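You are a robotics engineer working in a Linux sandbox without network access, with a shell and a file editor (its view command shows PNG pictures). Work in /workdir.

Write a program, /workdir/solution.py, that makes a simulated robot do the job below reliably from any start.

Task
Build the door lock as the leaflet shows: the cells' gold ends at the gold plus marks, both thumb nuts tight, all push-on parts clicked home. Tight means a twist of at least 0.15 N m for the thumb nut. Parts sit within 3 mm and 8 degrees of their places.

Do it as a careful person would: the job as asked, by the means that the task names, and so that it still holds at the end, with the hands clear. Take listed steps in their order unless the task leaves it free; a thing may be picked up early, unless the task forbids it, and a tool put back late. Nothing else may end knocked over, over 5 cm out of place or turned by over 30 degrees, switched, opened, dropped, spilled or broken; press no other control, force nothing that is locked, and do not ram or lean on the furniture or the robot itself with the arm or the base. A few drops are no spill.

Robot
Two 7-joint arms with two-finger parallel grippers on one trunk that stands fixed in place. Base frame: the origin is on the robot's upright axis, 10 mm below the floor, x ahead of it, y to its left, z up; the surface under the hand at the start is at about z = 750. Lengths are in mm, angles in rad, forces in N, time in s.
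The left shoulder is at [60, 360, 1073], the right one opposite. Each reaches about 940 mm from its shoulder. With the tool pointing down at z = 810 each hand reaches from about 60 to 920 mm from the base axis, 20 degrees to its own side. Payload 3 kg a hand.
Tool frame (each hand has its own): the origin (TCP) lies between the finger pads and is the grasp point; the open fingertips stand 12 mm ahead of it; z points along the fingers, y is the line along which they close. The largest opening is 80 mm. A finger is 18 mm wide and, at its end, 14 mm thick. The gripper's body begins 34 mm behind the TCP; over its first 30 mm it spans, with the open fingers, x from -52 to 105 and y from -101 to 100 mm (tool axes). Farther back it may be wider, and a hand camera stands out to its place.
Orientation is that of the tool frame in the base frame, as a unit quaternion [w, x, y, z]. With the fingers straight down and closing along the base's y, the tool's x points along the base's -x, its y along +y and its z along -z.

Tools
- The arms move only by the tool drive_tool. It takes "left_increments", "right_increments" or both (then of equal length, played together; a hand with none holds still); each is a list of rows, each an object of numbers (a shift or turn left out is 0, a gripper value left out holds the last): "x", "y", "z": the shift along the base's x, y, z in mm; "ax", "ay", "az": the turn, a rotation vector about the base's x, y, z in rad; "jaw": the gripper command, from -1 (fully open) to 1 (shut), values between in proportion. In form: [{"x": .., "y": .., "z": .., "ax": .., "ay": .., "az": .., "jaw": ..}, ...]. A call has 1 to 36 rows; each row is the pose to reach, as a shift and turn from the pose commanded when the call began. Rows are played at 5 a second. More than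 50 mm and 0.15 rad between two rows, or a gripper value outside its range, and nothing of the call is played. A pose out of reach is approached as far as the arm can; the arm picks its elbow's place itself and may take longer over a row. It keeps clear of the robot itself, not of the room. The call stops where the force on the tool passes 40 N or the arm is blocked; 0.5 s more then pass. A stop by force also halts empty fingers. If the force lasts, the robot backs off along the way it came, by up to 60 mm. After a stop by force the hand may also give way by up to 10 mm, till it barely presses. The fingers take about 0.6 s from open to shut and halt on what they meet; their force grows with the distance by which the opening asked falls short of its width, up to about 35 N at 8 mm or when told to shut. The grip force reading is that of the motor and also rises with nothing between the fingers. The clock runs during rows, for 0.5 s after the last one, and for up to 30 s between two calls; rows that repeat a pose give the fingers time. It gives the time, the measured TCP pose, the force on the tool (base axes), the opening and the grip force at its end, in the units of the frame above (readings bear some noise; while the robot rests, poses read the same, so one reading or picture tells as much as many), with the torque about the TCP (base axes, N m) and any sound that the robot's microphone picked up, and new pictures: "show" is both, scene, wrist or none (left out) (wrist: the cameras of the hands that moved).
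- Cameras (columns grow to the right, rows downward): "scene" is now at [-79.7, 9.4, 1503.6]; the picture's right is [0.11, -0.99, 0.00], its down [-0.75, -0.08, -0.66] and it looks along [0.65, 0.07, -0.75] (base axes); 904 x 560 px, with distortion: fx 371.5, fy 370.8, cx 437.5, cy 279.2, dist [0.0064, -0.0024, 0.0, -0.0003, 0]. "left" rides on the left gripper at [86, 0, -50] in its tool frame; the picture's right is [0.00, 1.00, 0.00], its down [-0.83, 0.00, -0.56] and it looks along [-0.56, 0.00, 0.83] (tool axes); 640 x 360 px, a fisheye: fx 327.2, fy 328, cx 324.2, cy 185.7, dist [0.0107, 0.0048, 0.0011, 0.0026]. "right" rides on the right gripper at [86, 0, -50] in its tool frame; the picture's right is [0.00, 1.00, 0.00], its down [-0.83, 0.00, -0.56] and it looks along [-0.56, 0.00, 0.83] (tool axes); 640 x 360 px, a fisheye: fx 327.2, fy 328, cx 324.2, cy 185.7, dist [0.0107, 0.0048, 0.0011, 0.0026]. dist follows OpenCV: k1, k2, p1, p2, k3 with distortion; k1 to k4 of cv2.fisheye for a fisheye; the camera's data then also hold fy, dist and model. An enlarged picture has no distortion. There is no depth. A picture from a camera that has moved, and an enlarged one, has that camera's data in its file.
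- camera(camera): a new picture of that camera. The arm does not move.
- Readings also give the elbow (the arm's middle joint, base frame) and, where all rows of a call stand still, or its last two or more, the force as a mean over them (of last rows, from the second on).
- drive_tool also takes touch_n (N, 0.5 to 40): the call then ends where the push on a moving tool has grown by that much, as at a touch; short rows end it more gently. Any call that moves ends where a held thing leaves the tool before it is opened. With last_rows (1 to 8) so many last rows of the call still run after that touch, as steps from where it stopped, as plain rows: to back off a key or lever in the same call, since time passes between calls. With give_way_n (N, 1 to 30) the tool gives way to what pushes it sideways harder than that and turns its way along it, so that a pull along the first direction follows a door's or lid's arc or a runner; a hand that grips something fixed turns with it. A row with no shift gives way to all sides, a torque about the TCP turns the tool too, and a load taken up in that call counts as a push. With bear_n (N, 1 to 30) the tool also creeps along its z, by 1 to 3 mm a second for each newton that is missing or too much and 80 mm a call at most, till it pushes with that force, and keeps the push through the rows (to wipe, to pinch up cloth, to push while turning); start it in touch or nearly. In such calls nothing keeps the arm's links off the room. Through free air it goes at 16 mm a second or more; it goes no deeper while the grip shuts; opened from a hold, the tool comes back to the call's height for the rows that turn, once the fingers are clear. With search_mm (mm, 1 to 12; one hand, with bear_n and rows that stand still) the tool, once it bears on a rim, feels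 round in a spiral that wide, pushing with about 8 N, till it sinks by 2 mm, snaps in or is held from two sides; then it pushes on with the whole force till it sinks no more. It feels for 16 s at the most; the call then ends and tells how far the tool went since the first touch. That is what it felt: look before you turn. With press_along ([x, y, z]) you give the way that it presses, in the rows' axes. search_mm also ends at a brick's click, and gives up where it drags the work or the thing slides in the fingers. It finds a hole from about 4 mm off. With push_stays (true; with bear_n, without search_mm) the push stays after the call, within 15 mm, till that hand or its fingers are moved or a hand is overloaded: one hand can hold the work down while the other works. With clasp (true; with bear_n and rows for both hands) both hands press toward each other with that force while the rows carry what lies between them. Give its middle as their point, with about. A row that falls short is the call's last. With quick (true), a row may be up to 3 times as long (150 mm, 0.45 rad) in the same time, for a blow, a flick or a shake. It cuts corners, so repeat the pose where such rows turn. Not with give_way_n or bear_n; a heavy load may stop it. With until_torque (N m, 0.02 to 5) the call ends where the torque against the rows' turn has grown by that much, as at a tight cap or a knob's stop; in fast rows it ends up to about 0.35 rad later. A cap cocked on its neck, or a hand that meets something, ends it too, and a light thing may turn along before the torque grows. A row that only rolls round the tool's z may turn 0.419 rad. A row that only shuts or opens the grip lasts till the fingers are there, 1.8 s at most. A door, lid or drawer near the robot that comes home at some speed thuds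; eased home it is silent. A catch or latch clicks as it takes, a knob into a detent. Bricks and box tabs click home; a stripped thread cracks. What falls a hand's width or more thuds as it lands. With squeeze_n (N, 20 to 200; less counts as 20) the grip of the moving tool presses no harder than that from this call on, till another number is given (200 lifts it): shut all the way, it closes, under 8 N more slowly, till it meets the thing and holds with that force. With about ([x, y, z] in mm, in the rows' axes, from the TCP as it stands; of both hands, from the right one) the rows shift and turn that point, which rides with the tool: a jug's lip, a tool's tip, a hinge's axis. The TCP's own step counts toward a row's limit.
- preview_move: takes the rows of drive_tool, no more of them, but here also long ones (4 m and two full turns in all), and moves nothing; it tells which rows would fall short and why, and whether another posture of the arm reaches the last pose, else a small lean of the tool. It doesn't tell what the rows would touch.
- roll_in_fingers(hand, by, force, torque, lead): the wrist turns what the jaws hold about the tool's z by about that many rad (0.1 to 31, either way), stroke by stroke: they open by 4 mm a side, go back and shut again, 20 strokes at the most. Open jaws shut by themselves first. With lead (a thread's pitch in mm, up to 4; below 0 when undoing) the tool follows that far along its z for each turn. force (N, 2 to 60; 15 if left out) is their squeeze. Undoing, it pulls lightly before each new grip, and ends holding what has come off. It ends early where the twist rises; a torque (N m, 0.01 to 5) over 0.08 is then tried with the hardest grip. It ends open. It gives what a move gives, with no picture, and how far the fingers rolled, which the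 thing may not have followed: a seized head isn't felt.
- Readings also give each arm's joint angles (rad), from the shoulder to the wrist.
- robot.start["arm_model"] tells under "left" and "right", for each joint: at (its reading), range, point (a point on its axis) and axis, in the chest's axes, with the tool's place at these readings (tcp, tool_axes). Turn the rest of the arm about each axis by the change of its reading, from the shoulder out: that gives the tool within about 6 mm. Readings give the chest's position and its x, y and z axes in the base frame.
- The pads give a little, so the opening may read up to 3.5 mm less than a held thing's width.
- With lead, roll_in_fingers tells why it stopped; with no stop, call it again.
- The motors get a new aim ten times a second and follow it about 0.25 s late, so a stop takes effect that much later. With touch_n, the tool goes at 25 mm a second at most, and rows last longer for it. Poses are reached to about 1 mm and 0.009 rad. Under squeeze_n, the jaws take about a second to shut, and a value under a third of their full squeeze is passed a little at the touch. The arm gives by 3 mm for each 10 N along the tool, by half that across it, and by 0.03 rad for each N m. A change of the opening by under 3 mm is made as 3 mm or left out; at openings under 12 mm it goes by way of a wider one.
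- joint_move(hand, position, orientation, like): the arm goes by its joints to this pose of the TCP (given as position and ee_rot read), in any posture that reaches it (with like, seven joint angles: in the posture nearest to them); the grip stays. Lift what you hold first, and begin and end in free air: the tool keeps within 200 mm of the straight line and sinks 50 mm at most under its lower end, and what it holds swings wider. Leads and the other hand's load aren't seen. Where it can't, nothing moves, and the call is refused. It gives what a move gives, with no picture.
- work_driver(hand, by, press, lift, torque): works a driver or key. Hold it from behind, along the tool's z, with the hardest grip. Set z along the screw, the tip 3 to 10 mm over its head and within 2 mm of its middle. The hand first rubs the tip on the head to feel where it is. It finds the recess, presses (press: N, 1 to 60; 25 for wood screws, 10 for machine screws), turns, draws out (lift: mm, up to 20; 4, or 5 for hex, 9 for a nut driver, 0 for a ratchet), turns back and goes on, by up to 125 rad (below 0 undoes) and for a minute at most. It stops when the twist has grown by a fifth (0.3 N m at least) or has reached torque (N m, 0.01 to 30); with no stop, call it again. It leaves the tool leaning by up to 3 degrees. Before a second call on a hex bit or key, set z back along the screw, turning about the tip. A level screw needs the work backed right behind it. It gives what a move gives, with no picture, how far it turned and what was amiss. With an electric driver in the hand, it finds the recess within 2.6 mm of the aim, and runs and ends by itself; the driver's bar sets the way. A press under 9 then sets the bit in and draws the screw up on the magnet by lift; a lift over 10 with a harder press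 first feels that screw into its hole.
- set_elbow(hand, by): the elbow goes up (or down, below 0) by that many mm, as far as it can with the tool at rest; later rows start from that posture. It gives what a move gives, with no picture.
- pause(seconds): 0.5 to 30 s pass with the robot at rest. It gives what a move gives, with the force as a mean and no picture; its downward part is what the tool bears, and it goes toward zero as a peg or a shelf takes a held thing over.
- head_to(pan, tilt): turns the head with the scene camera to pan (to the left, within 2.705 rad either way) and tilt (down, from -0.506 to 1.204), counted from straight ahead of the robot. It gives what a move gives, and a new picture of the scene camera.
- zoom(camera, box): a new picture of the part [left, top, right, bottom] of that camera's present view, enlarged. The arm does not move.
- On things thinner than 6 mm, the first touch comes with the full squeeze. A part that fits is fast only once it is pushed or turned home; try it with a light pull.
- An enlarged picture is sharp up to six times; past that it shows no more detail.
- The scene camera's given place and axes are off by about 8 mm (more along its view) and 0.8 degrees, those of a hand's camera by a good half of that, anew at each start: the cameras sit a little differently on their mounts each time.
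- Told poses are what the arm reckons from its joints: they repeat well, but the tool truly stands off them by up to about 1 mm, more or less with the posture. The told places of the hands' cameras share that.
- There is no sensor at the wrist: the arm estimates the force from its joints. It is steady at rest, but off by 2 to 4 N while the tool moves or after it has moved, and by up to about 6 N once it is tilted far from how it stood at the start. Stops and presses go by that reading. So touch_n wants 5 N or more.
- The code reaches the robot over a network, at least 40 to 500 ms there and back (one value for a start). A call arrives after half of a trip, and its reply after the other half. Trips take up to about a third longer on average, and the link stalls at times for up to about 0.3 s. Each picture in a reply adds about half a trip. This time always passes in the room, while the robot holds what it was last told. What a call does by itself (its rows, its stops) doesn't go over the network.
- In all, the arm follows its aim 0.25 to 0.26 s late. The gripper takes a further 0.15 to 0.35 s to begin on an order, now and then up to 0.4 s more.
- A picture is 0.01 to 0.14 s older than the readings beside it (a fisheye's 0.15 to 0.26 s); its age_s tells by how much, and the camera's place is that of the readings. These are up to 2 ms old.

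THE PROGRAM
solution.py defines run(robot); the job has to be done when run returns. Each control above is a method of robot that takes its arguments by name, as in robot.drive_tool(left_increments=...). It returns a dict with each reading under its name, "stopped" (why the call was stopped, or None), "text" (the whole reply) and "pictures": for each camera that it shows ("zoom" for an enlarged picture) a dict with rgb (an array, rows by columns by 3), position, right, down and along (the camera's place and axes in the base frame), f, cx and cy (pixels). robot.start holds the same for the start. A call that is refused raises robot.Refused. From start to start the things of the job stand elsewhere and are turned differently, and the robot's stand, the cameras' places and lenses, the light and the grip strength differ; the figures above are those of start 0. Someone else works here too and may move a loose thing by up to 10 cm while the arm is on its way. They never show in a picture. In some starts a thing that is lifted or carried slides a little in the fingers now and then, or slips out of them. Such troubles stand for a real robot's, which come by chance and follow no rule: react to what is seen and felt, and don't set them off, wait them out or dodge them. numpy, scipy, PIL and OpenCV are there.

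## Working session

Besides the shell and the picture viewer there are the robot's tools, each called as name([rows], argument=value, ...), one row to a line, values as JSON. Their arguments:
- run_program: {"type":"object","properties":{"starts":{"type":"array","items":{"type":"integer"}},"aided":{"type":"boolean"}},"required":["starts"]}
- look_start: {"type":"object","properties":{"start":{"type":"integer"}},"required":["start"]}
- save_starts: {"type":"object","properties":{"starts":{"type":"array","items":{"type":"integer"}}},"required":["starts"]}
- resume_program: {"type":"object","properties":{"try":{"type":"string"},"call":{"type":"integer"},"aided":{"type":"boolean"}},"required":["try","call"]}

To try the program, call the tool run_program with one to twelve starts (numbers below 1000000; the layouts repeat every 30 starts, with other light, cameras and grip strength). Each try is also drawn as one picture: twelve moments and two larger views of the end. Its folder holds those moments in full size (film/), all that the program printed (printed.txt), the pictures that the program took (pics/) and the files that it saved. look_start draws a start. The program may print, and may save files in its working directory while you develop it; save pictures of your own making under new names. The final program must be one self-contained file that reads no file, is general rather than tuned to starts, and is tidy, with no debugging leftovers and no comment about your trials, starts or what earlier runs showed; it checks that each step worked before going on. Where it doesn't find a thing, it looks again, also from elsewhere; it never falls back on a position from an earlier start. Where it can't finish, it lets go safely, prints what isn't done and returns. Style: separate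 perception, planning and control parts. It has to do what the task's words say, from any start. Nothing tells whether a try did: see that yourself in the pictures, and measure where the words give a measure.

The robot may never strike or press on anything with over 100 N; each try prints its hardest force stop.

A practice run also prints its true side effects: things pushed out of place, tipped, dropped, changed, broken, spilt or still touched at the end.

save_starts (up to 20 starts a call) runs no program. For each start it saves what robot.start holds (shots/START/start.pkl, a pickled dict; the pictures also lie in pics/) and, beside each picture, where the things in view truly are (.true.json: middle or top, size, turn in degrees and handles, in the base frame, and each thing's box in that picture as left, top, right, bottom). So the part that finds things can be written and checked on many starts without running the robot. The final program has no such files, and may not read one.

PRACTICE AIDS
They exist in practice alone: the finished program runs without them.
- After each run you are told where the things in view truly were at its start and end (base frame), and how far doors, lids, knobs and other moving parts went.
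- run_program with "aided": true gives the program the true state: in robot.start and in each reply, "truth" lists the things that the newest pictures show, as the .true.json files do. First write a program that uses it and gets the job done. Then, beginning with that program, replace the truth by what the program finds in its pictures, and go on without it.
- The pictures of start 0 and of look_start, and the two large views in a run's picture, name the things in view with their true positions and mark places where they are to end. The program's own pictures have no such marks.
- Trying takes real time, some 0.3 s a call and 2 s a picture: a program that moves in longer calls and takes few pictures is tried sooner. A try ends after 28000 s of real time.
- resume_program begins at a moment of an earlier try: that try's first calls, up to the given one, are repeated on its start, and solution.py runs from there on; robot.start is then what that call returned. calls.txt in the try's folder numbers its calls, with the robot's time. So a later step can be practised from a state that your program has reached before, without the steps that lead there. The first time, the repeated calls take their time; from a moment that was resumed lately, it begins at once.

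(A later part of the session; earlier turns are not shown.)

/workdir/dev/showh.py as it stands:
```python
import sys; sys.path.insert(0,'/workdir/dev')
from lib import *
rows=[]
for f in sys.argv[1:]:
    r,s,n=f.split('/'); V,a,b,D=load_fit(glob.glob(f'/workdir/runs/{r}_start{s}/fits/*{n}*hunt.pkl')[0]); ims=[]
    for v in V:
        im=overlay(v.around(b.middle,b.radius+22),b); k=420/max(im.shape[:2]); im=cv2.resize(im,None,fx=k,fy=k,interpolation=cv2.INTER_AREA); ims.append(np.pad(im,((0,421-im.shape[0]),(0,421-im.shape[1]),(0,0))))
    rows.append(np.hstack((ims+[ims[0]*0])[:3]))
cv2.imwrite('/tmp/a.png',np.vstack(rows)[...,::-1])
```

```bash
cd /workdir && sed -n 236,275p runs/041_start180/trace.txt | cut -c1-220; cat src/f_search.py src/g_scene.py
```

```text
#308 612s == 5 sensor real 893
#315 642s      follow_lock lock [-0.3  0.6  0.3] [ 0 -3  0] sup 0.63
#315 642s      follow_lock lock [-0.2 -0.1  0.3] [ 0 -3  0] sup 0.63
#315 642s   hunt sensor [519. 162.] 13s at [523. 173.  10.] tilt 1.56 sup 0.80 col 0.94
#315 642s   move sensor left [522. 165. 760.] -> [536. 171. 760.] lean 0.0 cost 2.7 weak 0.0 w 0 tilt 1.56 1.56
#318 679s      spot sensor [ 0.7 -1.3 -0.2] 0 sup 1.0 col 0.75
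#321 684s        lower 14.0 True [ 0.3  0.  -4.5] [0.3 1.1 3.5]
#329 699s      follow_lock lock [ 0.4 -0.1  0.2] [ 0 -2  0] sup 0.61
#329 699s      follow_lock lock [ 0.4 -0.1  0.2] [ 0 -2  0] sup 0.61
#329 699s   hunt sensor [535. 179.] 13s at [521. 174.  10.] tilt 1.54 sup 0.77 col 0.94
#329 699s   move sensor left [521. 166. 759.] -> [527. 152. 759.] lean 0.0 cost 3.6 weak 0.0 w 0 tilt 1.54 1.54
#332 736s      spot sensor [ 1.6 -1.4 -0.4] 0 sup 0.99 col 0.67
#335 741s        lower 14.0 True [-0.8 -0.2 -4.5] [2.4 2.  2.1]
#343 755s      follow_lock lock [-0.3  0.   0.6] [ 0 -3  0] sup 0.64
#343 755s      follow_lock lock [-0.3  0.   0.6] [ 0 -3  0] sup 0.64
#343 755s   hunt sensor [526. 160.] 14s at [526. 170.  10.] tilt 1.57 sup 0.80 col 0.97
#343 755s Setback in fitting the sensor: no way was found to bring the sensor to its seat
#345 792s      settle left [ 0.64 -0.82 -0.81  2.43 -0.57  1.38  0.14] [-0.18 -0.54 -0.17  2.47 -0.09  1.21 -0.29]
#354 793s   survey 13 of 14 lock 1.41 []
#354 793s == 5 sensor real 1184
#361 819s      follow_lock lock [-0.2  0.4  0.2] [ 0 -3  0] sup 0.64
#361 819s      follow_lock lock [-0.  -0.3  0.2] [ 0 -3  0] sup 0.65
#361 819s   hunt sensor [526. 170.] 17s at [526. 170.  10.] tilt 1.48 sup 0.79 col 0.97
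#361 819s Setback in fitting the sensor: no way was found to bring the sensor to its seat
#363 855s      settle left [ 0.36 -0.67 -0.61  2.46 -0.38  1.28 -0.03] [-0.17 -0.55 -0.18  2.47 -0.1   1.21 -0.29]
#372 856s   survey 13 of 14 lock 1.4 []
#372 856s == 5 sensor real 1288
#379 883s      follow_lock lock [0.  0.6 0.4] [ 0 -3  1] sup 0.63
#379 883s      follow_lock lock [-0.7 -0.2  0.4] [ 0 -3  1] sup 0.63
#379 883s   hunt sensor [526. 170.] 13s at [526. 170.  10.] tilt 1.56 sup 0.78 col 0.97
#379 883s Setback in fitting the sensor: no way was found to bring the sensor to its seat
#381 919s      settle left [ 0.36 -0.66 -0.61  2.45 -0.37  1.29 -0.03] [-0.17 -0.54 -0.17  2.47 -0.1   1.21 -0.28]
#390 920s   survey 13 of 14 lock 1.4 []
#390 920s == 5 sensor real 1390
#397 946s      follow_lock lock [-0.3  0.6  0.3] [ 0 -3  0] sup 0.63
#397 946s      follow_lock lock [-0.1 -0.1  0.3] [ 0 -3  0] sup 0.63
#397 946s   hunt sensor [526. 170.] 19s at [526. 170.  10.] tilt 1.51 sup 0.78 col 0.96
#397 946s Setback in fitting the sensor: no way was found to bring the sensor to its seat
#399 982s      settle left [ 0.34 -0.67 -0.6   2.46 -0.37  1.27 -0.04] [-0.17 -0.54 -0.17  2.47 -0.09  1.21 -0.28]
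#408 983s   survey 13 of 14 lock 1.4 []


QUARTER_TURNS = [turn(axis * count * np.pi / 2) for axis in (X, Y, Z) for count in (1, 2, 3)]


def orientations(kind, step):
    """Rotations, about step apart, that cover all the ways in which a part of the kind can lie."""
    def round_about(angle, length):
        return stations(0, length + 1e-6, step)[:-1] * angle / (length + 1e-6)

    pitches = stations(0, np.pi / 2, step)
    spins = (0, HALF_TURN) if kind is CELL else round_about(kind.symmetry, kind.symmetry)
    if kind not in (CELL, *COVERS):
        pitches = np.r_[pitches, np.pi / 2 + pitches[1:]]
    return [Rotation.from_euler("ZYZ", (yaw, pitch, spin)).as_matrix()
            for pitch in pitches for yaw in round_about(FULL_TURN, FULL_TURN * np.sin(pitch)) for spin in spins]


def leading(scored, count, apart):
    """The bodies of the best (score, body) pairs, as far as they are apart from each other."""
    kept = []
    for _, body in sorted(scored, key=lambda pair: -pair[0]):
        if len(kept) < count and all(apart(body, other) for other in kept):
            kept.append(body)
    return kept


def fit_apart(views, body):
    """Fits the body to views from different postures of the arm, which disagree a little. Returns the views made to agree, and it."""
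    for shift, angle in ((1.0, 0.08), (0.4, 0.03)):
        frame = pose(body.middle)
        misses = np.array([fit_body([view], body, (shift,) * 3 + (angle / 3,) * 3, frame)[0].middle for view in views]) - body.middle
        views = [view.moved(misses.mean(axis=0) - miss) for view, miss in zip(views, misses)]
        body = body.at(shifted(body.pose, misses.mean(axis=0)))
        body, _ = fit_body(views, body, (0.3,) * 3 + (angle,) * 3, frame)
    return views, body


class ClueMap(EdgeMap):
    """An edge map for the search for one kind. Its colours count too; edges that known bodies account for count little."""

    def __init__(self, view, shrink, reach, kind, known):
        super().__init__(view, shrink, reach)
        coloured = np.float32(has_colour(view.smooth / view.camera.white, kind.patches))
        coloured = cv2.resize(coloured, None, fx=1 / self.shrink, fy=1 / self.shrink, interpolation=cv2.INTER_AREA)
        self.tint = np.pad(coloured, (self.reach, self.reach + 2))
        borders = np.abs(cv2.GaussianBlur(self.tint, (0, 0), 1.5) - 0.5) < 0.3 * set(kind.patches).isdisjoint(CASE.patches)
        for body in known:
            cells = self._cells(body, 9000) + (0, self.reach, self.reach)
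            layer, u, v = cells[~borders[cells[:, 2], cells[:, 1]]].T
            for turned, right, down in product((-1, 0, 1), repeat=3):
                near = (layer + turned) % self.DIRECTIONS, v + down, u + right
                self.layers[near] = np.minimum(self.layers[near], 0.15)

    def scores(self, body):
        pixels = self.view.project(body.skin[::len(body.shape.skin) // 50 | 1])
        cells = np.clip(pixels, 0, self.view.size - 1) // self.shrink
        return super().scores(body) + 0.4 * self._tally(self.tint[None], np.c_[0 * cells[:, 0], cells].astype(int))


class Hunt:
    """The search, in views from several sides, for a part that may lie any way up among the known bodies."""
    RADIUS, HEIGHT = 50, 48

    def __init__(self, views, lost, known, level):
        self.views, self.kind, self.last, self.known, self.level = views, lost.kind, lost.body, known, level
        self.grain = max(1.0, lost.body.radius / 13)
        self.sketch = replace(lost.body, shape=lost.body.shape.blank()) if lost.kind.teeth else lost.body

    def _slider(self, middle, radius, heights, grain):
        """A function that tries the part, in a given rotation, at every place near middle, and gives the best score and body."""
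        span = stations(-radius, radius, 0.8 * grain)
        places = np.array(list(product(middle[0] + span, middle[1] + span, stations(*heights, 1.2 * grain))))
        lookups = []
        for view in self.views:
            shifts = view.project(places) - view.project(middle)
            clues = ClueMap(view, grain / view.pixel_size(middle), np.abs(shifts).max(), self.kind, self.known)
            lookups.append((clues, *(np.round(shifts / clues.shrink).astype(int) + clues.reach).T))

        def slide(rotation):
            body = self.sketch.at(pose(rotation=rotation[:3, :3]))
            body = body.at(shifted(body.pose, middle - body.middle))
            scores = sum(clues.scores(body)[v, u] for clues, u, v in lookups)
            scores[places[:, 2] < middle[2] - body.bottom + self.level - 2 * grain] = 0
            return scores.max(), body.at(shifted(body.pose, places[scores.argmax()] - middle))

        return slide

    def _apart(self, body, other):
        return norm(offset(self.kind.alike(body, other.pose).pose, other.pose)[3:]) > 0.4

    def _guesses(self, middle):
        """The likeliest few ways for the part to lie about there."""
        doubt, random = 0.55 * self.last.radius, np.random.default_rng(0)
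        slide = self._slider(middle, doubt, (middle[2] - doubt, middle[2] + doubt), self.grain)
        scored = [slide(rotation) for rotation in orientations(self.kind, 0.35)]
        for count, spread in ((20, 0.12), (10, 0.06)):
            jolts = [np.eye(3), *turn(random.normal(0, spread, (20, 3)))]
            scored = [slide(jolt @ body.pose[:3, :3]) for body in leading(scored, count, self._apart) for jolt in jolts]
        return leading(scored, 4, self._apart)

    def _overlap(self, body):
        """How much deeper than the fits' errors allow the body reaches into the table, the case's floor or a known body."""
        below = np.array([(*body.middle[:2], self.level + FLOOR / 2)])
        ground = self.level + FLOOR * any(other.distance(below) < 0 for other in self.known)
        solid = body.skin[body.shape.skin[:, 2] > self.kind.hollow - 1][::3]
        return max(0, ground - body.bottom - 2.5, *(-other.distance(solid) - 1.5 for other in self.known))

    def _examine(self, guess):
        """Fits the guess. Returns how much speaks for it, and the part."""
        views, spreads = [view.behind(*self.known) for view in self.views], (self.grain,) * 3 + (0.08,) * 3
        fits = [fit_body(views, self.last.at(guess.pose @ flat_pose(0, 0, 0, k * self.kind.repeat / 3)), spreads, pose(guess.middle))
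                for k in range(3 if self.kind.teeth else 1)]
        views, body = fit_apart(views, max(fits, key=lambda fit: fit[1])[0])
        quality, overlap = likeness(views, body), self._overlap(body)
        inside = body.middle + 0.7 * (body.skin[::9] - body.middle)
        tinted = np.mean([has_colour(view.colours(view.project(inside)) / view.camera.white, self.kind.patches) for view in views])
        colour = (tinted + np.mean([colour_match(view, self.kind, body, unseen=tinted) for view in views])) / 2
        in_sight = np.mean([len(view.edges_of(body)[0]) for view in views]) / len(body.shape.edges)
        evidence = 2 * in_sight * (quality - 0.45) + 0.5 * colour - 0.05 * overlap
        return evidence, Part(self.kind, self.kind.alike(body, self.last.pose), quality - 0.05 * overlap, colour)

    def near(self, point):
        """The likeliest sighting of the part near the point: lying anyhow, or on one of its sides, or one of those turned round."""
        def likeliest():
            return max(tried, key=lambda pair: pair[0])[1]

        def examine(scored, count):
            scored = [(score, body) for score, body in scored if self.kind not in COVERS or tilt_of(body.pose) < 1.5]
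            return map(self._examine, leading(scored, count, self._apart))

        rough, fine = (self._slider(point, self.RADIUS, (self.level, self.level + self.HEIGHT), grain)
                       for grain in (1.8 * self.grain, self.grain))
        places = leading(map(rough, orientations(self.kind, 0.53)), 2, lambda a, b: norm(a.middle - b.middle) > 0.8 * a.radius)
        tried = [self._examine(guess) for place in places for guess in self._guesses(place.middle)]
        tried += examine([fine(turn(Z * yaw)) for yaw in stations(0, self.kind.symmetry, 0.1)], 2)
        tried += examine([fine(turn(Z * yaw) @ side) for yaw in stations(0, FULL_TURN, 0.1) for side in QUARTER_TURNS[:6]], 3)
        tried += examine([fine(likeliest().body.pose[:3, :3] @ turned) for turned in QUARTER_TURNS], 5)
        return likeliest()

    @staticmethod
    def convinces(part):
        return part.support > 0.62 if part.kind.shiny else part.support > 0.56 and part.colour > 0.4

class Scene:
    """What is known of the table: the lock as far as it is built, the loose parts, and all else that stands there."""

    def __init__(self):
        self.level, self.scale = 750.0, None
        self.lock = None
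        self.seats, self.filled = [], {}        # filled holds the yaw in the case of each seated part
        self.loose, self.clutter, self.leaflet = [], [], []
        self.held = None
        self.stray = None                       # a part that may have fallen, as it was last seen
        self.tried = []                         # the tool's poses in the grips since a seat was last filled
        self.table_rim = np.array(grid((300, 900), (-600, 600), self.level))

    def lock_kind(self):
        """The case together with the parts in it."""
        members, patches = [], {}
        placed = [(seat.kind, flat_pose(*seat.place[:3], yaw)) for seat, yaw in self.filled.items()]
        for kind, frame in [(CASE, np.eye(4))] + placed:
            members.append(kind.shape.placed(frame))
            for name in CASE.patches:
                patches.setdefault(name, []).extend(apply(frame, np.reshape(kind.patches.get(name, []), (-1, 3))))
        return replace(CASE, shape=Group(members), patches=patches)

    def _remodel(self):
        self.lock.kind = self.lock_kind()
        self.lock.body = replace(self.lock.body, shape=self.lock.kind.shape)

    def fill(self, seat, part, yaw):
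        self.filled[seat], self.stray, self.tried = yaw, None, []
        self.loose.remove(part)
        self._remodel()

    def lose(self, part):
        """Notes that the part may have fallen or been moved. The lock is large enough to be found in any survey."""
        if part is not self.lock:
            self.stray = part

    def empty(self, seat, upside_down):
        """Counts the seat's part as a stray one."""
        body = self.seated(seat)
        self.stray = Part(seat.kind, body.flipped() if upside_down else body)
        del self.filled[seat]
        self._remodel()

    def adopt(self, seat):
        """Counts the stray part as seated if it lies in the seat."""
        miss = offset(seat.pose_in(self.lock.body), self.stray.body.pose)
        askew = wrap(miss[5], seat.kind.symmetry) if seat.kind.symmetry else 0.0
        high = miss[2] > (2 if seat.fit == LOOSE else seat.entry)
        if self.stray.body.is_upright and norm(miss[:2]) < 2 and abs(askew) < 0.06 and not high:
            self.fill(seat, self.stray, offset(self.lock.body.pose, self.stray.body.pose)[5] - askew)

    def follow_lock(self, view, point, margin=None):
        """Notes where exactly the lock is, by a view of it round the point. Returns whether it showed.

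        With a margin, the lock's known pose is kept unless the new one has that much more support.
        """
        frame, lock = pose(point), self.lock.body
        lock = lock.at(flat_pose(*lock.position[:2], self.level, yaw_of(lock.pose)))
        guesses = [lock.at(nudged(frame, np.r_[0, 0, 0, Z * yaw]) @ inverse(frame) @ lock.pose) for yaw in np.arange(-5, 6) * 0.02]
        fits = [fit_body([view], guess, (1.5, 1.5, 0.7, 0.003, 0.003, 0.015), frame)
                for guess in (lock, search_level(view, guesses, 10)[0][1])]
        body, share = fits[1] if fits[1][1] > fits[0][1] + 0.01 else fits[0]
        if likeness([view], body) < 0.43:
            return False
        if margin is None or share > fit_body([view], self.lock.body, POSTURE_SPREADS, frame)[1] + margin:
            lock = body.at(flat_pose(*body.position, yaw_of(body.pose)))
            self.lock.body = lock.at(shifted(lock.pose, point - lock.to_world(body.to_own(point))))
        return True

    def seated(self, seat):
        """The body of the part that fills the seat."""
        lock = self.lock.body
        place = flat_pose(*np.multiply(seat.place[:3], lock.scale), self.filled[seat])
        return Body(seat.kind.shape, lock.pose @ place, lock.scale)

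    def top_of(self, seat):
        return self.seated(seat).to_world((*seat.kind.holds[0], seat.kind.shape.corners[:, 2].max()))

    def lies_open(self, seat):
        return self.lock.body.distance([self.top_of(seat) + Z * 2]) > 0

    def unsecured(self):
        """The filled seats whose parts are held neither by a catch, a thread nor a cover."""
        filled = [seat for seat in self.seats if seat in self.filled]
        uncovered = list(takewhile(lambda seat: seat.kind not in COVERS, reversed(filled)))
        return [seat for seat in filled if seat in uncovered and seat.fit in (LOOSE, TIGHT)]

    def neighbours(self, seat):
        """The bodies of the lock other than the seat's own part."""
        return [replace(self.lock.body, shape=CASE.shape)] + [self.seated(other) for other in self.filled if other is not seat]

    def take_in(self, view):
        """Finds everything anew in a view of the whole table."""
        survey = Survey(view, self.level)
        scales = [self.scale] if self.scale else (0.92, 0.96, 1, 1.04, 1.08)
        locks = survey.find([self.lock_kind()], scales)
        wanted = [seat.kind for seat in self.seats if seat not in self.filled]
        self.loose = survey.find([kind for kind in wanted if kind in COVERS], scales)
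        self.loose += survey.find([kind for kind in wanted if kind not in COVERS], scales)
        self.clutter, self.leaflet, self.table_rim = survey.clutter(), survey.leaflet, survey.table_rim
        self.lock = locks[0] if locks else self.lock

    def parts_for(self, seat):
        """The parts that can fill the seat. A stray one has to be dealt with before all others."""
        parts = [part for part in self.loose if part.kind is seat.kind]
        return [self.stray] if self.stray else sorted(parts, key=lambda part: -part.merit)

    def doubles(self):
        """The loose parts of which one may be the stray one: those of its kind, unless one of these is missing."""
        parts = [part for part in self.loose if part.kind is self.stray.kind]
        return parts if len(parts) == sum(seat.kind is self.stray.kind for seat in self.seats if seat not in self.filled) else []

    def hideouts(self):
        """The places to look for the stray part, the likeliest first."""
        def by_distance(points):
            return sorted(points, key=lambda point: norm(point - last))

        last, places = self.stray.body.middle, []
        sighted = [part.body.middle for part in self.doubles()]
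        unexplained = [body.middle for body in self.clutter]
        in_lock = self.lock.body.to_world(grid((-70, 0, 70), (-28, 28), 0))
        for place in by_distance(sighted)[:1] + by_distance([*unexplained, *in_lock, last]):
            if all(norm((place - other)[:2]) > 25 for other in places):
                places.append(np.r_[place[:2], self.level + 15])
        return places

    def found(self, part):
        """Notes where the stray part is."""
        if self.doubles():
            self.loose.remove(min(self.doubles(), key=lambda double: norm(double.body.middle - part.body.middle)))
        if part.body.is_upright:
            part.body = part.body.levelled()
        self.loose.append(part)
        self.stray = part

    def bodies(self, but=None):
        """What stands on the table."""
        return [part.body for part in [self.lock] + self.loose if part not in (None, but, self.held)] + self.clutter + self.leaflet

    def around(self, part):
        """The bodies that a hand at the part has to mind; what the part rests on is below the fingers."""
        outline = part.body.skin[::5]
        return [body for body in self.bodies() if body not in self.clutter or body.distance(outline) > 5]
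```

```bash
cd /workdir && grep -hE "passed its limit" runs/0{28,31,33,36,39,40,41}_start*/trace.txt | sed -E 's/.*limit at ([0-9]+) N.*/\1/' | sort -n | tr '\n' ' '; echo; grep -E -B2 -A3 "passed its limit at ([5-9][0-9]|1[0-9][0-9])" runs/0{28,31,33,36,39,40,41}_start*/trace.txt | cut -c1-210; echo; grep -hE " feel " runs/0{28,31,33,36,39,40,41}_start*/trace.txt | wc -l
```

```text
40 40 40 40 40 40 40 40 40 40 40 40 41 42 43 50 52 53 55 62 84 91 
runs/028_start2/trace.txt-#55 111s      find_lock lock [-0.8 -0.6  0.1] [ 0 -3  0] sup 0.72
runs/028_start2/trace.txt-#55 111s      find_lock lock [0.1 0.3 0.1] [ 0 -3  0] sup 0.72
runs/028_start2/trace.txt:#57 114s    ! drive_tool stopped in row 11 (left hand): the force on the tool passed its limit at 53 N (the readings are from after the stop); the commanded pose is now the measured on
runs/028_start2/trace.txt-#57 116s        lower 12.6 True [-0.  -0.6  0.9] [ 1.2 -0.1  0.1]
runs/028_start2/trace.txt-#57 116s      sunk circuit board True [-0.  -0.6  0.9]
runs/028_start2/trace.txt-#60 119s      find_lock lock [-0.2 -0.8 -0.2] [ 0 -4 -2] sup 0.77
--
runs/028_start6/trace.txt-#462 906s      find_lock lock [ 0.2  0.1 -0.1] [-1  0  2] sup 0.69
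runs/028_start6/trace.txt-#463 906s      tighten thumb nut [-0.  -0.   1.5] [0 0 0] sup 0.28
runs/028_start6/trace.txt:#465 908s    ! drive_tool stopped in row 1 (right hand): the force on the tool passed its limit at 52 N (the readings are from after the stop); the commanded pose is now the measured o
runs/028_start6/trace.txt-#469 917s      find_lock lock [-0.2 -0.7  0.1] [ 0  1 -9] sup 0.7
runs/028_start6/trace.txt-#469 917s      find_lock lock [-0.2 -0.7  0.1] [ 0  1 -9] sup 0.7
runs/028_start6/trace.txt-#470 917s      tighten thumb nut [-0.  -0.   0.2] [0 0 0] sup 0.27
--
runs/031_start25/trace.txt-#503 842s      follow_lock lock [-0.2  0.4 -0.1] [-3 -2 -2] sup 0.7
runs/031_start25/trace.txt-#505 847s        lower 10.7 True [-0.  -0.2  4.1] [ 0.8 -1.4  1.9]
runs/031_start25/trace.txt:#510 850s    ! drive_tool stopped in row 1 (left hand): the force on the tool passed its limit at 55 N (the readings are from after the stop); the commanded pose is now the measured o
runs/031_start25/trace.txt-#511 852s        press 33.0 None [-0.3  0.4  0.1] [ 0.4 -0.3  5.2]
runs/031_start25/trace.txt-#511 852s      sunk button True [-0.3  0.4  0.1]
runs/031_start25/trace.txt-#515 856s      follow_lock lock [0.3 0.2 0.3] [-1 -1 -2] sup 0.7
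--
runs/033_start121/trace.txt-#223 455s        press 9.0 None [-0.2 -0.3  4. ] [-1.1  0.3 -0.8]
runs/033_start121/trace.txt-#224 457s        lower 7.0 True [-0.2 -0.4  4.1] [-0.6 -0.5 -1.3]
runs/033_start121/trace.txt:#226 458s    ! drive_tool stopped in row 1 (left hand): the force on the tool passed its limit at 91 N (the readings are from after the stop); the commanded pose is now the measured 
runs/033_start121/trace.txt-#227 460s        press 16.0 None [0.1 0.1 1.3] [-1.7  0.3 -0.3]
runs/033_start121/trace.txt-#228 462s        lower 4.3 True [0.1 0.1 1.3] [-1.3  0.7  0.8]
runs/033_start121/trace.txt-#228 462s      sunk sensor True [0.1 0.1 1.3]
--
runs/036_start160/trace.txt-#193 415s        over [-0.3  0.8  8.5]
runs/036_start160/trace.txt-#194 417s        lower 11.5 True [-0.   0.4  3.2] [-0.4  0.5 -0.5]
runs/036_start160/trace.txt:#195 417s    ! drive_tool stopped in row 3 (left hand): the force on the tool passed its limit at 50 N (the readings are from after the stop); the commanded pose is now the measured 
runs/036_start160/trace.txt-#195 418s        feel 0 None [-0.3  0.2  2.2] [-2.9  0.3  0.7] []
runs/036_start160/trace.txt-#196 420s        lower 5.2 True [-0.4 -0.1  2.3] [-1.6 -0.3 -1.1]
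runs/036_start160/trace.txt-#196 420s      sunk sensor True [-0.4 -0.1  2.3]
--
runs/041_start187/trace.txt-#173 371s        over [0.3 0.3 8.2]
runs/041_start187/trace.txt-#174 373s        lower 11.2 True [0.2 0.1 4.5] [ 0.1 -1.4  0.5]
runs/041_start187/trace.txt:#175 373s    ! drive_tool stopped in row 3 (right hand): the force on the tool passed its limit at 84 N (the readings are from after the stop); the commanded pose is now the measured
runs/041_start187/trace.txt-#175 375s        feel 0 None [-0.2  0.2  2.5] [-1.3 -1.6 -0.1] ['the right tool went since the first touch: [-0.5, 0.3, -2.1]']
runs/041_start187/trace.txt-#176 376s        lower 5.5 False [-0.1  0.1  2.3] [-7.1 -2.1 22.9]
runs/041_start187/trace.txt-#176 376s      sunk sensor True [-0.1  0.1  2.3]
runs/041_start187/trace.txt:#177 376s    ! drive_tool stopped in row 1 (right hand): the force on the tool passed its limit at 62 N (the readings are from after the stop); the commanded pose is now the measured
runs/041_start187/trace.txt-#179 379s      follow_lock lock [0.2 0.4 0.2] [ 3 -2  0] sup 0.52
runs/041_start187/trace.txt-#179 379s      follow_lock lock [-0.3 -0.4  0.2] [ 3 -2  0] sup 0.52
runs/041_start187/trace.txt-#182 386s        lower 11.0 True [-0.1  0.2  1.4] [-1.2  0.6 -1. ]

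52
```

```bash
cd /workdir && cat src/c_parts.py; python dev/showh.py 041/180/0343
```

```text
# The lock at its nominal size; all its parts share one scale, which is measured. A part's origin is
# under its middle. In the case, x points to the cells' end and y to the deadbolt's side.

FLOOR, RIM, COVER_TOP = 4.2, 13.5, 28.2
STUDS, PITCH = ((-90, -43), (6, 8)), 0.8
CELL_ROWS, CELL_MIDDLE, MARK_OFFSET = (36, 54, 72, 90), -22, 18


def case_shape():
    shape = Shape(2.0).box(-104.9, 104.7, -57.4, 57.1, 0.2, FLOOR, 1.2, "foot")
    walls = [(-104.9, 104.7, 54.7, 57.1), (-104.9, 104.7, -57.4, -55), (102.2, 104.7, -55, 55),
             (-104.9, -102.4, -55, 22.9), (-104.9, -102.4, 48.7, 55), (17.6, 23.5, -55, 55)]
    for wall in walls:
        shape.box(*wall, FLOOR, RIM, 0.4, "top")
    shape.mark(-102.4, 17.6, -55, 54.7, FLOOR)
    for k, x in enumerate(CELL_ROWS):
        plus, minus = CELL_MIDDLE + MARK_OFFSET * (-1) ** k, CELL_MIDDLE - MARK_OFFSET * (-1) ** k
        shape.mark(x - 6.5, x + 6.5, plus - 5.8, plus + 5.8, FLOOR).mark(x - 4.6, x + 4.6, minus - 1.25, minus + 1.25, FLOOR)
    ribs = [(-37.9, -18, -29.7, -27.8, 10.3), (-37.9, -18, -53.8, -51.8, 10.3), (-43.2, -41, -47.2, -33.9, 10.3),
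            (64.1, 67, 24.2, 41.8, 9.6), (93.2, 96.1, 24.2, 41.8, 9.6),
            (70.3, 89.9, 20.1, 23, 9.6), (70.3, 89.9, 43.1, 46, 9.6),
            (25.7, 101.5, 4.1, 7, 15), (25.7, 101.5, -51, -48.8, 15)]
    ribs += [(x - 1.2, x + 1.2, -39.9, -4.1, 10.9) for x in range(27, 100, 18)]
    ribs += [(x - 1.6, x + 1.6, y - 1.6, y + 1.6, 19.4) for x, y in product((26.4, 99.6), (-53.3, 53.3))]
    for *outline, top in ribs:
        shape.box(*outline, FLOOR, top, 0.4, "top sides seam")
    for x, y in ((-92, 36), (-58, 36), (-58, -2), (-21.5, -2), (-3.55, -20.5)):
        shape.rod(x, y, 2.5, FLOOR, 16.4, 1.2)
    for x in (-31, 7):
        shape.rod(x, 36, 4.2, FLOOR, 7.6).rod(x, 36, 2.5, 7.6, 14.6, 1.2)
    for x, y in STUDS:
        shape.rod(x, y, 4.9, FLOOR, 24.8).rod(x, y, 2.5, 24.8, 38.1, 1.2)
    for x, y, outer, inner in ((-64.1, -42.2, 8.5, 6.5), (41.9, 32.6, 12.8, 10.7)):
        shape.rod(x, y, outer, FLOOR, 8.6, 0.3, solid=False).circle(x, y, 8.6, inner, Z, -1, 0.3)
    return shape


WHOLE = "top sides foot"


def board_shape():
    shape = Shape(1.0).box(-25, 25, -14, 14, 0, 2, 0.3, "top foot").box(-7.5, 7.5, -7, 7, 2, 12.5, 0.6, WHOLE)
    shape.box(-22, -4, -13.1, -8.4, 2, 6.15, 0.4, WHOLE)
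    for side in (-1, 1):
        shape.circle(19 * side, 0, 2, 3.15, Z, -1, 0.2).circle(19 * side, 0, 0, 3.15, -Z)
        for x in 4.25 + 5 * np.arange(4):
            shape.mark(x - 1.07, x + 1.07, 10.5 * side - 1.8, 10.5 * side + 1.8, 2)
    return shape


def bolt_shape():
    shape = Shape(1.0).box(-40, 30, -11.5, 11.5, 0, 10.4, 0.4, WHOLE).box(-7.5, 7.5, -5.3, 5.3, 10.4, 19, 0.5)
    shape.line((-32.4, -11.5, 10.4), (-32.4, 11.5, 10.4))
    for x in (-17, 17):
        shape.circle(x, 0, 10.4, 3, Z, -1, 0.2).circle(x, 0, 0, 3, -Z)
    return shape


def gear_shape(count, root, root_width, hub):
    return Shape(0.8).gear(count, root, root + 2.87, root_width, 1.5, 5.9).rod(0, 0, hub, 5.9, 19, 0.8)


def lying(radius, middle=0.0):
    """Lays a rod along x, with its top end ahead."""
    return pose((-middle, 0, radius), turn(Y * np.pi / 2))


def motor_shape():
    shape = Shape(1.0).box(-12.6, -9.05, -9.9, 9.9, 0.5, 15.5, 1.2, WHOLE).box(-12, 8.4, -9.9, 9.9, 0, 16, 4.2, WHOLE)
    shape.rows += Shape(0.8).rod(0, 0, 3.85, 13, 27.55).placed(lying(7.8)).rows
    return shape.box(8, 27, -2.6, 2.6, 5.2, 10.4, show="")


def cover_shape(half_length, handle_x, handle_y, handle_top):
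    shape = Shape(1.5).box(-half_length, half_length, -57.5, 57.5, 0, 14.65, 0.4, WHOLE)
    return shape.box(handle_x - 18, handle_x + 18, handle_y - 6.5, handle_y + 6.5, 14.65, handle_top, 1.3, WHOLE)


def gear_cover_shape():
    shape = cover_shape(62.6, 5.85, -31.2, 25).mark(-8.3, 20, -35, -27.4, 25)
    for x, y, radius in ((-47.55, -43, 3.06), (48.5, 8, 3.06), (-15.45, -2, 6.17), (30.6, 36, 4.5)):
        shape.circle(x, y, 14.65, radius)
    return shape


def knurled_shape(radius, bottom, shoulder, top_radius, top):
    shape = Shape(0.8).rod(0, 0, radius, bottom, shoulder, 0, "sides foot").circle(0, 0, top, top_radius)
    return shape.rod(0, 0, top_radius - 1, bottom, top, show="")


def nut_shape():
    shape = knurled_shape(10.9, 3.4, 10.8, 10.32, 11.6).circle(0, 0, 11.6, 2.95)
    return shape.rod(0, 0, 7.2, 0, 3.4, 0, "sides foot").circle(0, 0, 0, 3.7, -Z)


def knob_shape():
    return knurled_shape(16.9, 1, 15, 15.7, 16.05).circle(0, 0, 0, 15.7, -Z).circle(0, 0, 0, 5.5, -Z)


def cell_shape():
    shape = Shape(1.0).rod(0, 0, 7.08, -24.45, 24.45, 0.8, WHOLE).circle(0, 0, -24.45, 4.8, -Z).band(9.6, 7.08)
    return shape.placed(lying(7.08, middle=0.6))


SENSOR_RADIUS, SENSOR_LENGTH, SENSOR_CHAMFER = 6.0, 17.7, 1.15
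ROUND = 0.0


@dataclass(frozen=True, eq=False)
class Kind:
    name: str
    shape: Shape
    symmetry: float             # the turn after which it fits its seat again
    patches: dict               # places on its upper side, by their colour
    width: float                # between the fingers when they close along its y; 0 where they may not
    length: float               # the same along its x
    tips: float                 # height of the fingertips in the deepest of those grips
    rises: tuple = (0, 1.8, 3.6)    # by how much they may be higher
    holds: tuple = ((0, 0),)    # where those grips may be
    teeth: int = 0
    hollow: float = 0           # how far up it is open from below
    postures: tuple = (0,)      # the tilts at which it usually rests on the table
    two_faced: bool = False     # whether it looks much the same upside down
    shiny: bool = False         # whether it mirrors what is round it, so that its colour tells little

    @property
    def repeat(self):
        """The turn after which it looks the same again."""
        return FULL_TURN / self.teeth if self.teeth else self.symmetry

    def alike(self, body, wanted):
        """Of the bodies that look like this one, that which is turned most nearly as the wanted pose; a cell, most upright."""
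        def spun(body):
            axis, repeat = self.shape.frame[:3, 2], 0 if self is CELL else self.repeat
            step = body.pose[:3, :3].T @ wanted[:3, :3]
            spin = yaw_of(self.shape.frame[:3, :3].T @ step @ self.shape.frame[:3, :3])
            return body.turned(turn(body.pose[:3, :3] @ axis * (spin - wrap(spin, repeat) if repeat else spin)))

        if self is CELL:
            wanted = flat_pose(0, 0, 0, np.arctan2(body.pose[1, 0], body.pose[0, 0]))
        bodies = map(spun, [body, body.flipped()] if self.two_faced else [body])
        return min(bodies, key=lambda body: norm(offset(body.pose, wanted)[3:]))


CASE = Kind("case", case_shape(), FULL_TURN,
            {"grey": grid((-80, -45, -10), (-15, 20), FLOOR), "black": grid(CELL_ROWS, (-28, -16), FLOOR)},
            width=9.8, length=9.8, tips=7, rises=(0, 3, 7, 10), holds=STUDS[1:])
BOARD = Kind("circuit board", board_shape(), FULL_TURN,
             {"green": grid((-22, -13, 13, 22), (6,), 2) + grid((13, 22), (-6,), 2),
              "black": ring(4, 12.5), "white": grid((-18, -13), (-10.8,), 6.15)},
             width=14, length=15, tips=3.8, holds=((0, 0), (0, 2.5)))
BOLT = Kind("deadbolt", bolt_shape(), FULL_TURN,
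            {"grey": grid((-26, 25), (-7, 0, 7), 10.4), "gold": grid((-36,), (-7, 0, 7), 10.4)},
            width=10.6, length=15, tips=12)
YELLOW_GEAR = Kind("yellow gear", gear_shape(16, 8.7, 2.9, 6.2).circle(0, 0, 19, 2.92, Z, -1), ROUND,
                   {"gold": ring(4.6, 19) + ring(7.5, 5.9)}, width=12.4, length=12.4, tips=8, teeth=16)
WHITE_GEAR = Kind("white gear", gear_shape(22, 12.9, 3.15, 6.7).circle(0, 0, 19, 2.92, Z, -1), ROUND,
                  {"white": ring(5, 19) + ring(10.5, 5.9)}, width=13.4, length=13.4, tips=8, teeth=22)
BLACK_GEAR = Kind("black gear", gear_shape(32, 19.4, 3.45, 6.7).rod(0, 0, 5.5, 19, 26, 0.3).rod(0, 0, 3.9, 26, 36.65, 1.2),
                  ROUND, {"black": ring(10, 5.9) + ring(17, 5.9)}, width=13.4, length=13.4, tips=8, teeth=32)
SENSOR = Kind("sensor", Shape(0.8).rod(0, 0, SENSOR_RADIUS, 0, SENSOR_LENGTH, 2.0, WHOLE), ROUND,
              {"red": ring(3, SENSOR_LENGTH) + ring(5.4, 5) + ring(5.4, 12)},
              width=12, length=12, tips=8.3, postures=(0, np.pi / 2), two_faced=True)
MOTOR = Kind("motor", motor_shape(), FULL_TURN,
             {"grey": grid((-5, 3), (-4, 4), 16), "red": grid((-11,), (-5, 0, 5), 15.3), "white": grid((19, 24), (0,), 11)},
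             width=20, length=0, tips=7.2, two_faced=True)
GEAR_COVER = Kind("gear cover", gear_cover_shape(), FULL_TURN,
                  {"black": grid((0, 25, 50), (-10, 20, 48), 14.65), "blue": grid((-3, 6, 15), (-31.2,), 25)},
                  width=13, length=36, tips=16.3, holds=((5.85, -31.2),), hollow=13)
NUT = Kind("thumb nut", nut_shape(), ROUND, {"grey": ring(7, 11.6)}, width=21.8, length=21.8, tips=3, shiny=True)
BUTTON = Kind("button", Shape(0.8).rod(0, 0, 10.47, 3.3, 12.55, 1.2, WHOLE).rod(0, 0, 4, 0, 3.3, 0.3, "sides foot"), ROUND,
              {"green": ring(7, 12.55)}, width=21, length=21, tips=5)
KNOB = Kind("knob", knob_shape(), ROUND, {"gold": ring(12, 16.05) + ring(4, 16.05)}, width=33.8, length=33.8, tips=5)
RELAY = Kind("relay", Shape(0.8).box(-12.35, 12.35, -9.35, 9.35, 0, 16.9, 0.9, WHOLE), HALF_TURN,
             {"blue": grid((-9, 0, 9), (-6, 6), 16.9)}, width=18.7, length=24.7, tips=9.4, two_faced=True)
BUZZER = Kind("buzzer", Shape(0.8).rod(0, 0, 10, 0, 15.85, 1.35, WHOLE).circle(0, 0, 15.85, 6.5), ROUND,
              {"black": ring(8.2, 15.9), "gold": ring(3.5, 15.9)}, width=19.8, length=19.8, tips=8.4)
CELL = Kind("cell", cell_shape(), FULL_TURN,
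            {"green": grid((-19, -8, 3), (-1, 1), 14.2), "gold": grid((14, 20), (-1, 1), 14.2)},
            width=0, length=50, tips=8, rises=(0, 1.8), holds=((0, 0), (0, -3.5), (0, 3.5)))
CELL_COVER = Kind("battery cover", cover_shape(41.85, 0, 0, 24), HALF_TURN,
                  {"black": grid((-30, 0, 30), (-45, -25, 25, 45), 14.65) + grid((-10, 0, 10), (0,), 24)},
                  width=13, length=36, tips=16.3, hollow=13)

COVERS = GEAR_COVER, CELL_COVER
LOOSE, TIGHT, SNAP, THREAD = "loose", "tight", "snap", "thread"


@dataclass(frozen=True, eq=False)
class Seat:
    kind: Kind
    place: tuple        # x, y, z and yaw in the case
    entry: float        # how far above its place the part first meets the lock
    inside: float       # how near to its place it comes without force once it has found the way in
    fit: str = LOOSE
    short: float = 0    # by how much the fingers that hold it have to stay short of its place
    swerve: float = 0   # by how much, along the case's x, it has to keep off a higher neighbour on its way down

    def pose_in(self, lock):
        return lock.pose @ flat_pose(*np.multiply(self.place[:3], lock.scale), *self.place[3:])


def leaflet_seats(plus_ends):
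    """The seats in the leaflet's order. plus_ends tells for each cell's row whether its plus mark is toward +y or -y."""
    return [Seat(BOARD, (-12, 36, 7.8), 7, 2.5, short=2),
            Seat(BOLT, (-75, 36, FLOOR), 12.5, 2.5),
            Seat(YELLOW_GEAR, (-3.55, -20.5, FLOOR), 12.5, 2.5, short=2),
            Seat(WHITE_GEAR, (-21.5, -2, FLOOR), 12.5, 2.5, short=2),
            Seat(BLACK_GEAR, (-58, -2, FLOOR), 12.5, 2.5, short=2),
            Seat(SENSOR, (-64.1, -42.2, FLOOR), 5, 3.2, SNAP, short=2.5),
            Seat(MOTOR, (-28, -40.75, FLOOR), 6.5, 5.2, SNAP, short=3.5),
            Seat(GEAR_COVER, (-42.5, 0, 14.2), 16, 2.5),
            *(Seat(NUT, (*stud, 29.9), 9, 7, THREAD) for stud in STUDS),
            Seat(BUTTON, (-12, 36, 25.3), 4, 3, SNAP),
            Seat(KNOB, (-58, -2, 30.3), 11, 5, SNAP),
            Seat(RELAY, (80.1, 33, FLOOR), 5.5, 4.2, SNAP, short=2.5),
            Seat(BUZZER, (41.9, 32.6, FLOOR), 4.5, 3.2, SNAP, short=2.5),
            *(Seat(CELL, (x, CELL_MIDDLE, FLOOR, end * np.pi / 2), 11, 8.3, TIGHT, short=4)
              for x, end in zip(CELL_ROWS, plus_ends)),
            Seat(CELL_COVER, (63, 0, 14), 7, 4, SNAP, swerve=2.5)]


FINGERTIP = 12.0        # how far the fingertips stand ahead of the TCP
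PAD_HALF_WIDTH = 8.8


def fingers_shape(opening):
    """The fingers in the tool's frame, with those of their edges that the hand's camera sees well."""
    shape = Shape(0.7)
    for side in (-1, 1):
        def at(x, out, z):
            return x, side * (opening / 2 + out), z
        shape.box(-8.5, 8.5, *sorted(side * (opening / 2 + np.array([0, 13.9]))), -5, 9.5, show="")
        shape.box(-10, 10, *sorted(side * (opening / 2 + np.array([8, 27]))), -40, -8, show="")
        for out in (9.3, 14.2):
            shape.line(at(8.8, out, -4), at(8.8, out, 8), X, X)
        shape.line(at(8.8, 2, 9.85), at(8.8, 11, 9.85), X, X).line(at(-8.8, 1.5, -5.3), at(-8.8, 6, -5.3), X, X)
    return shape
```

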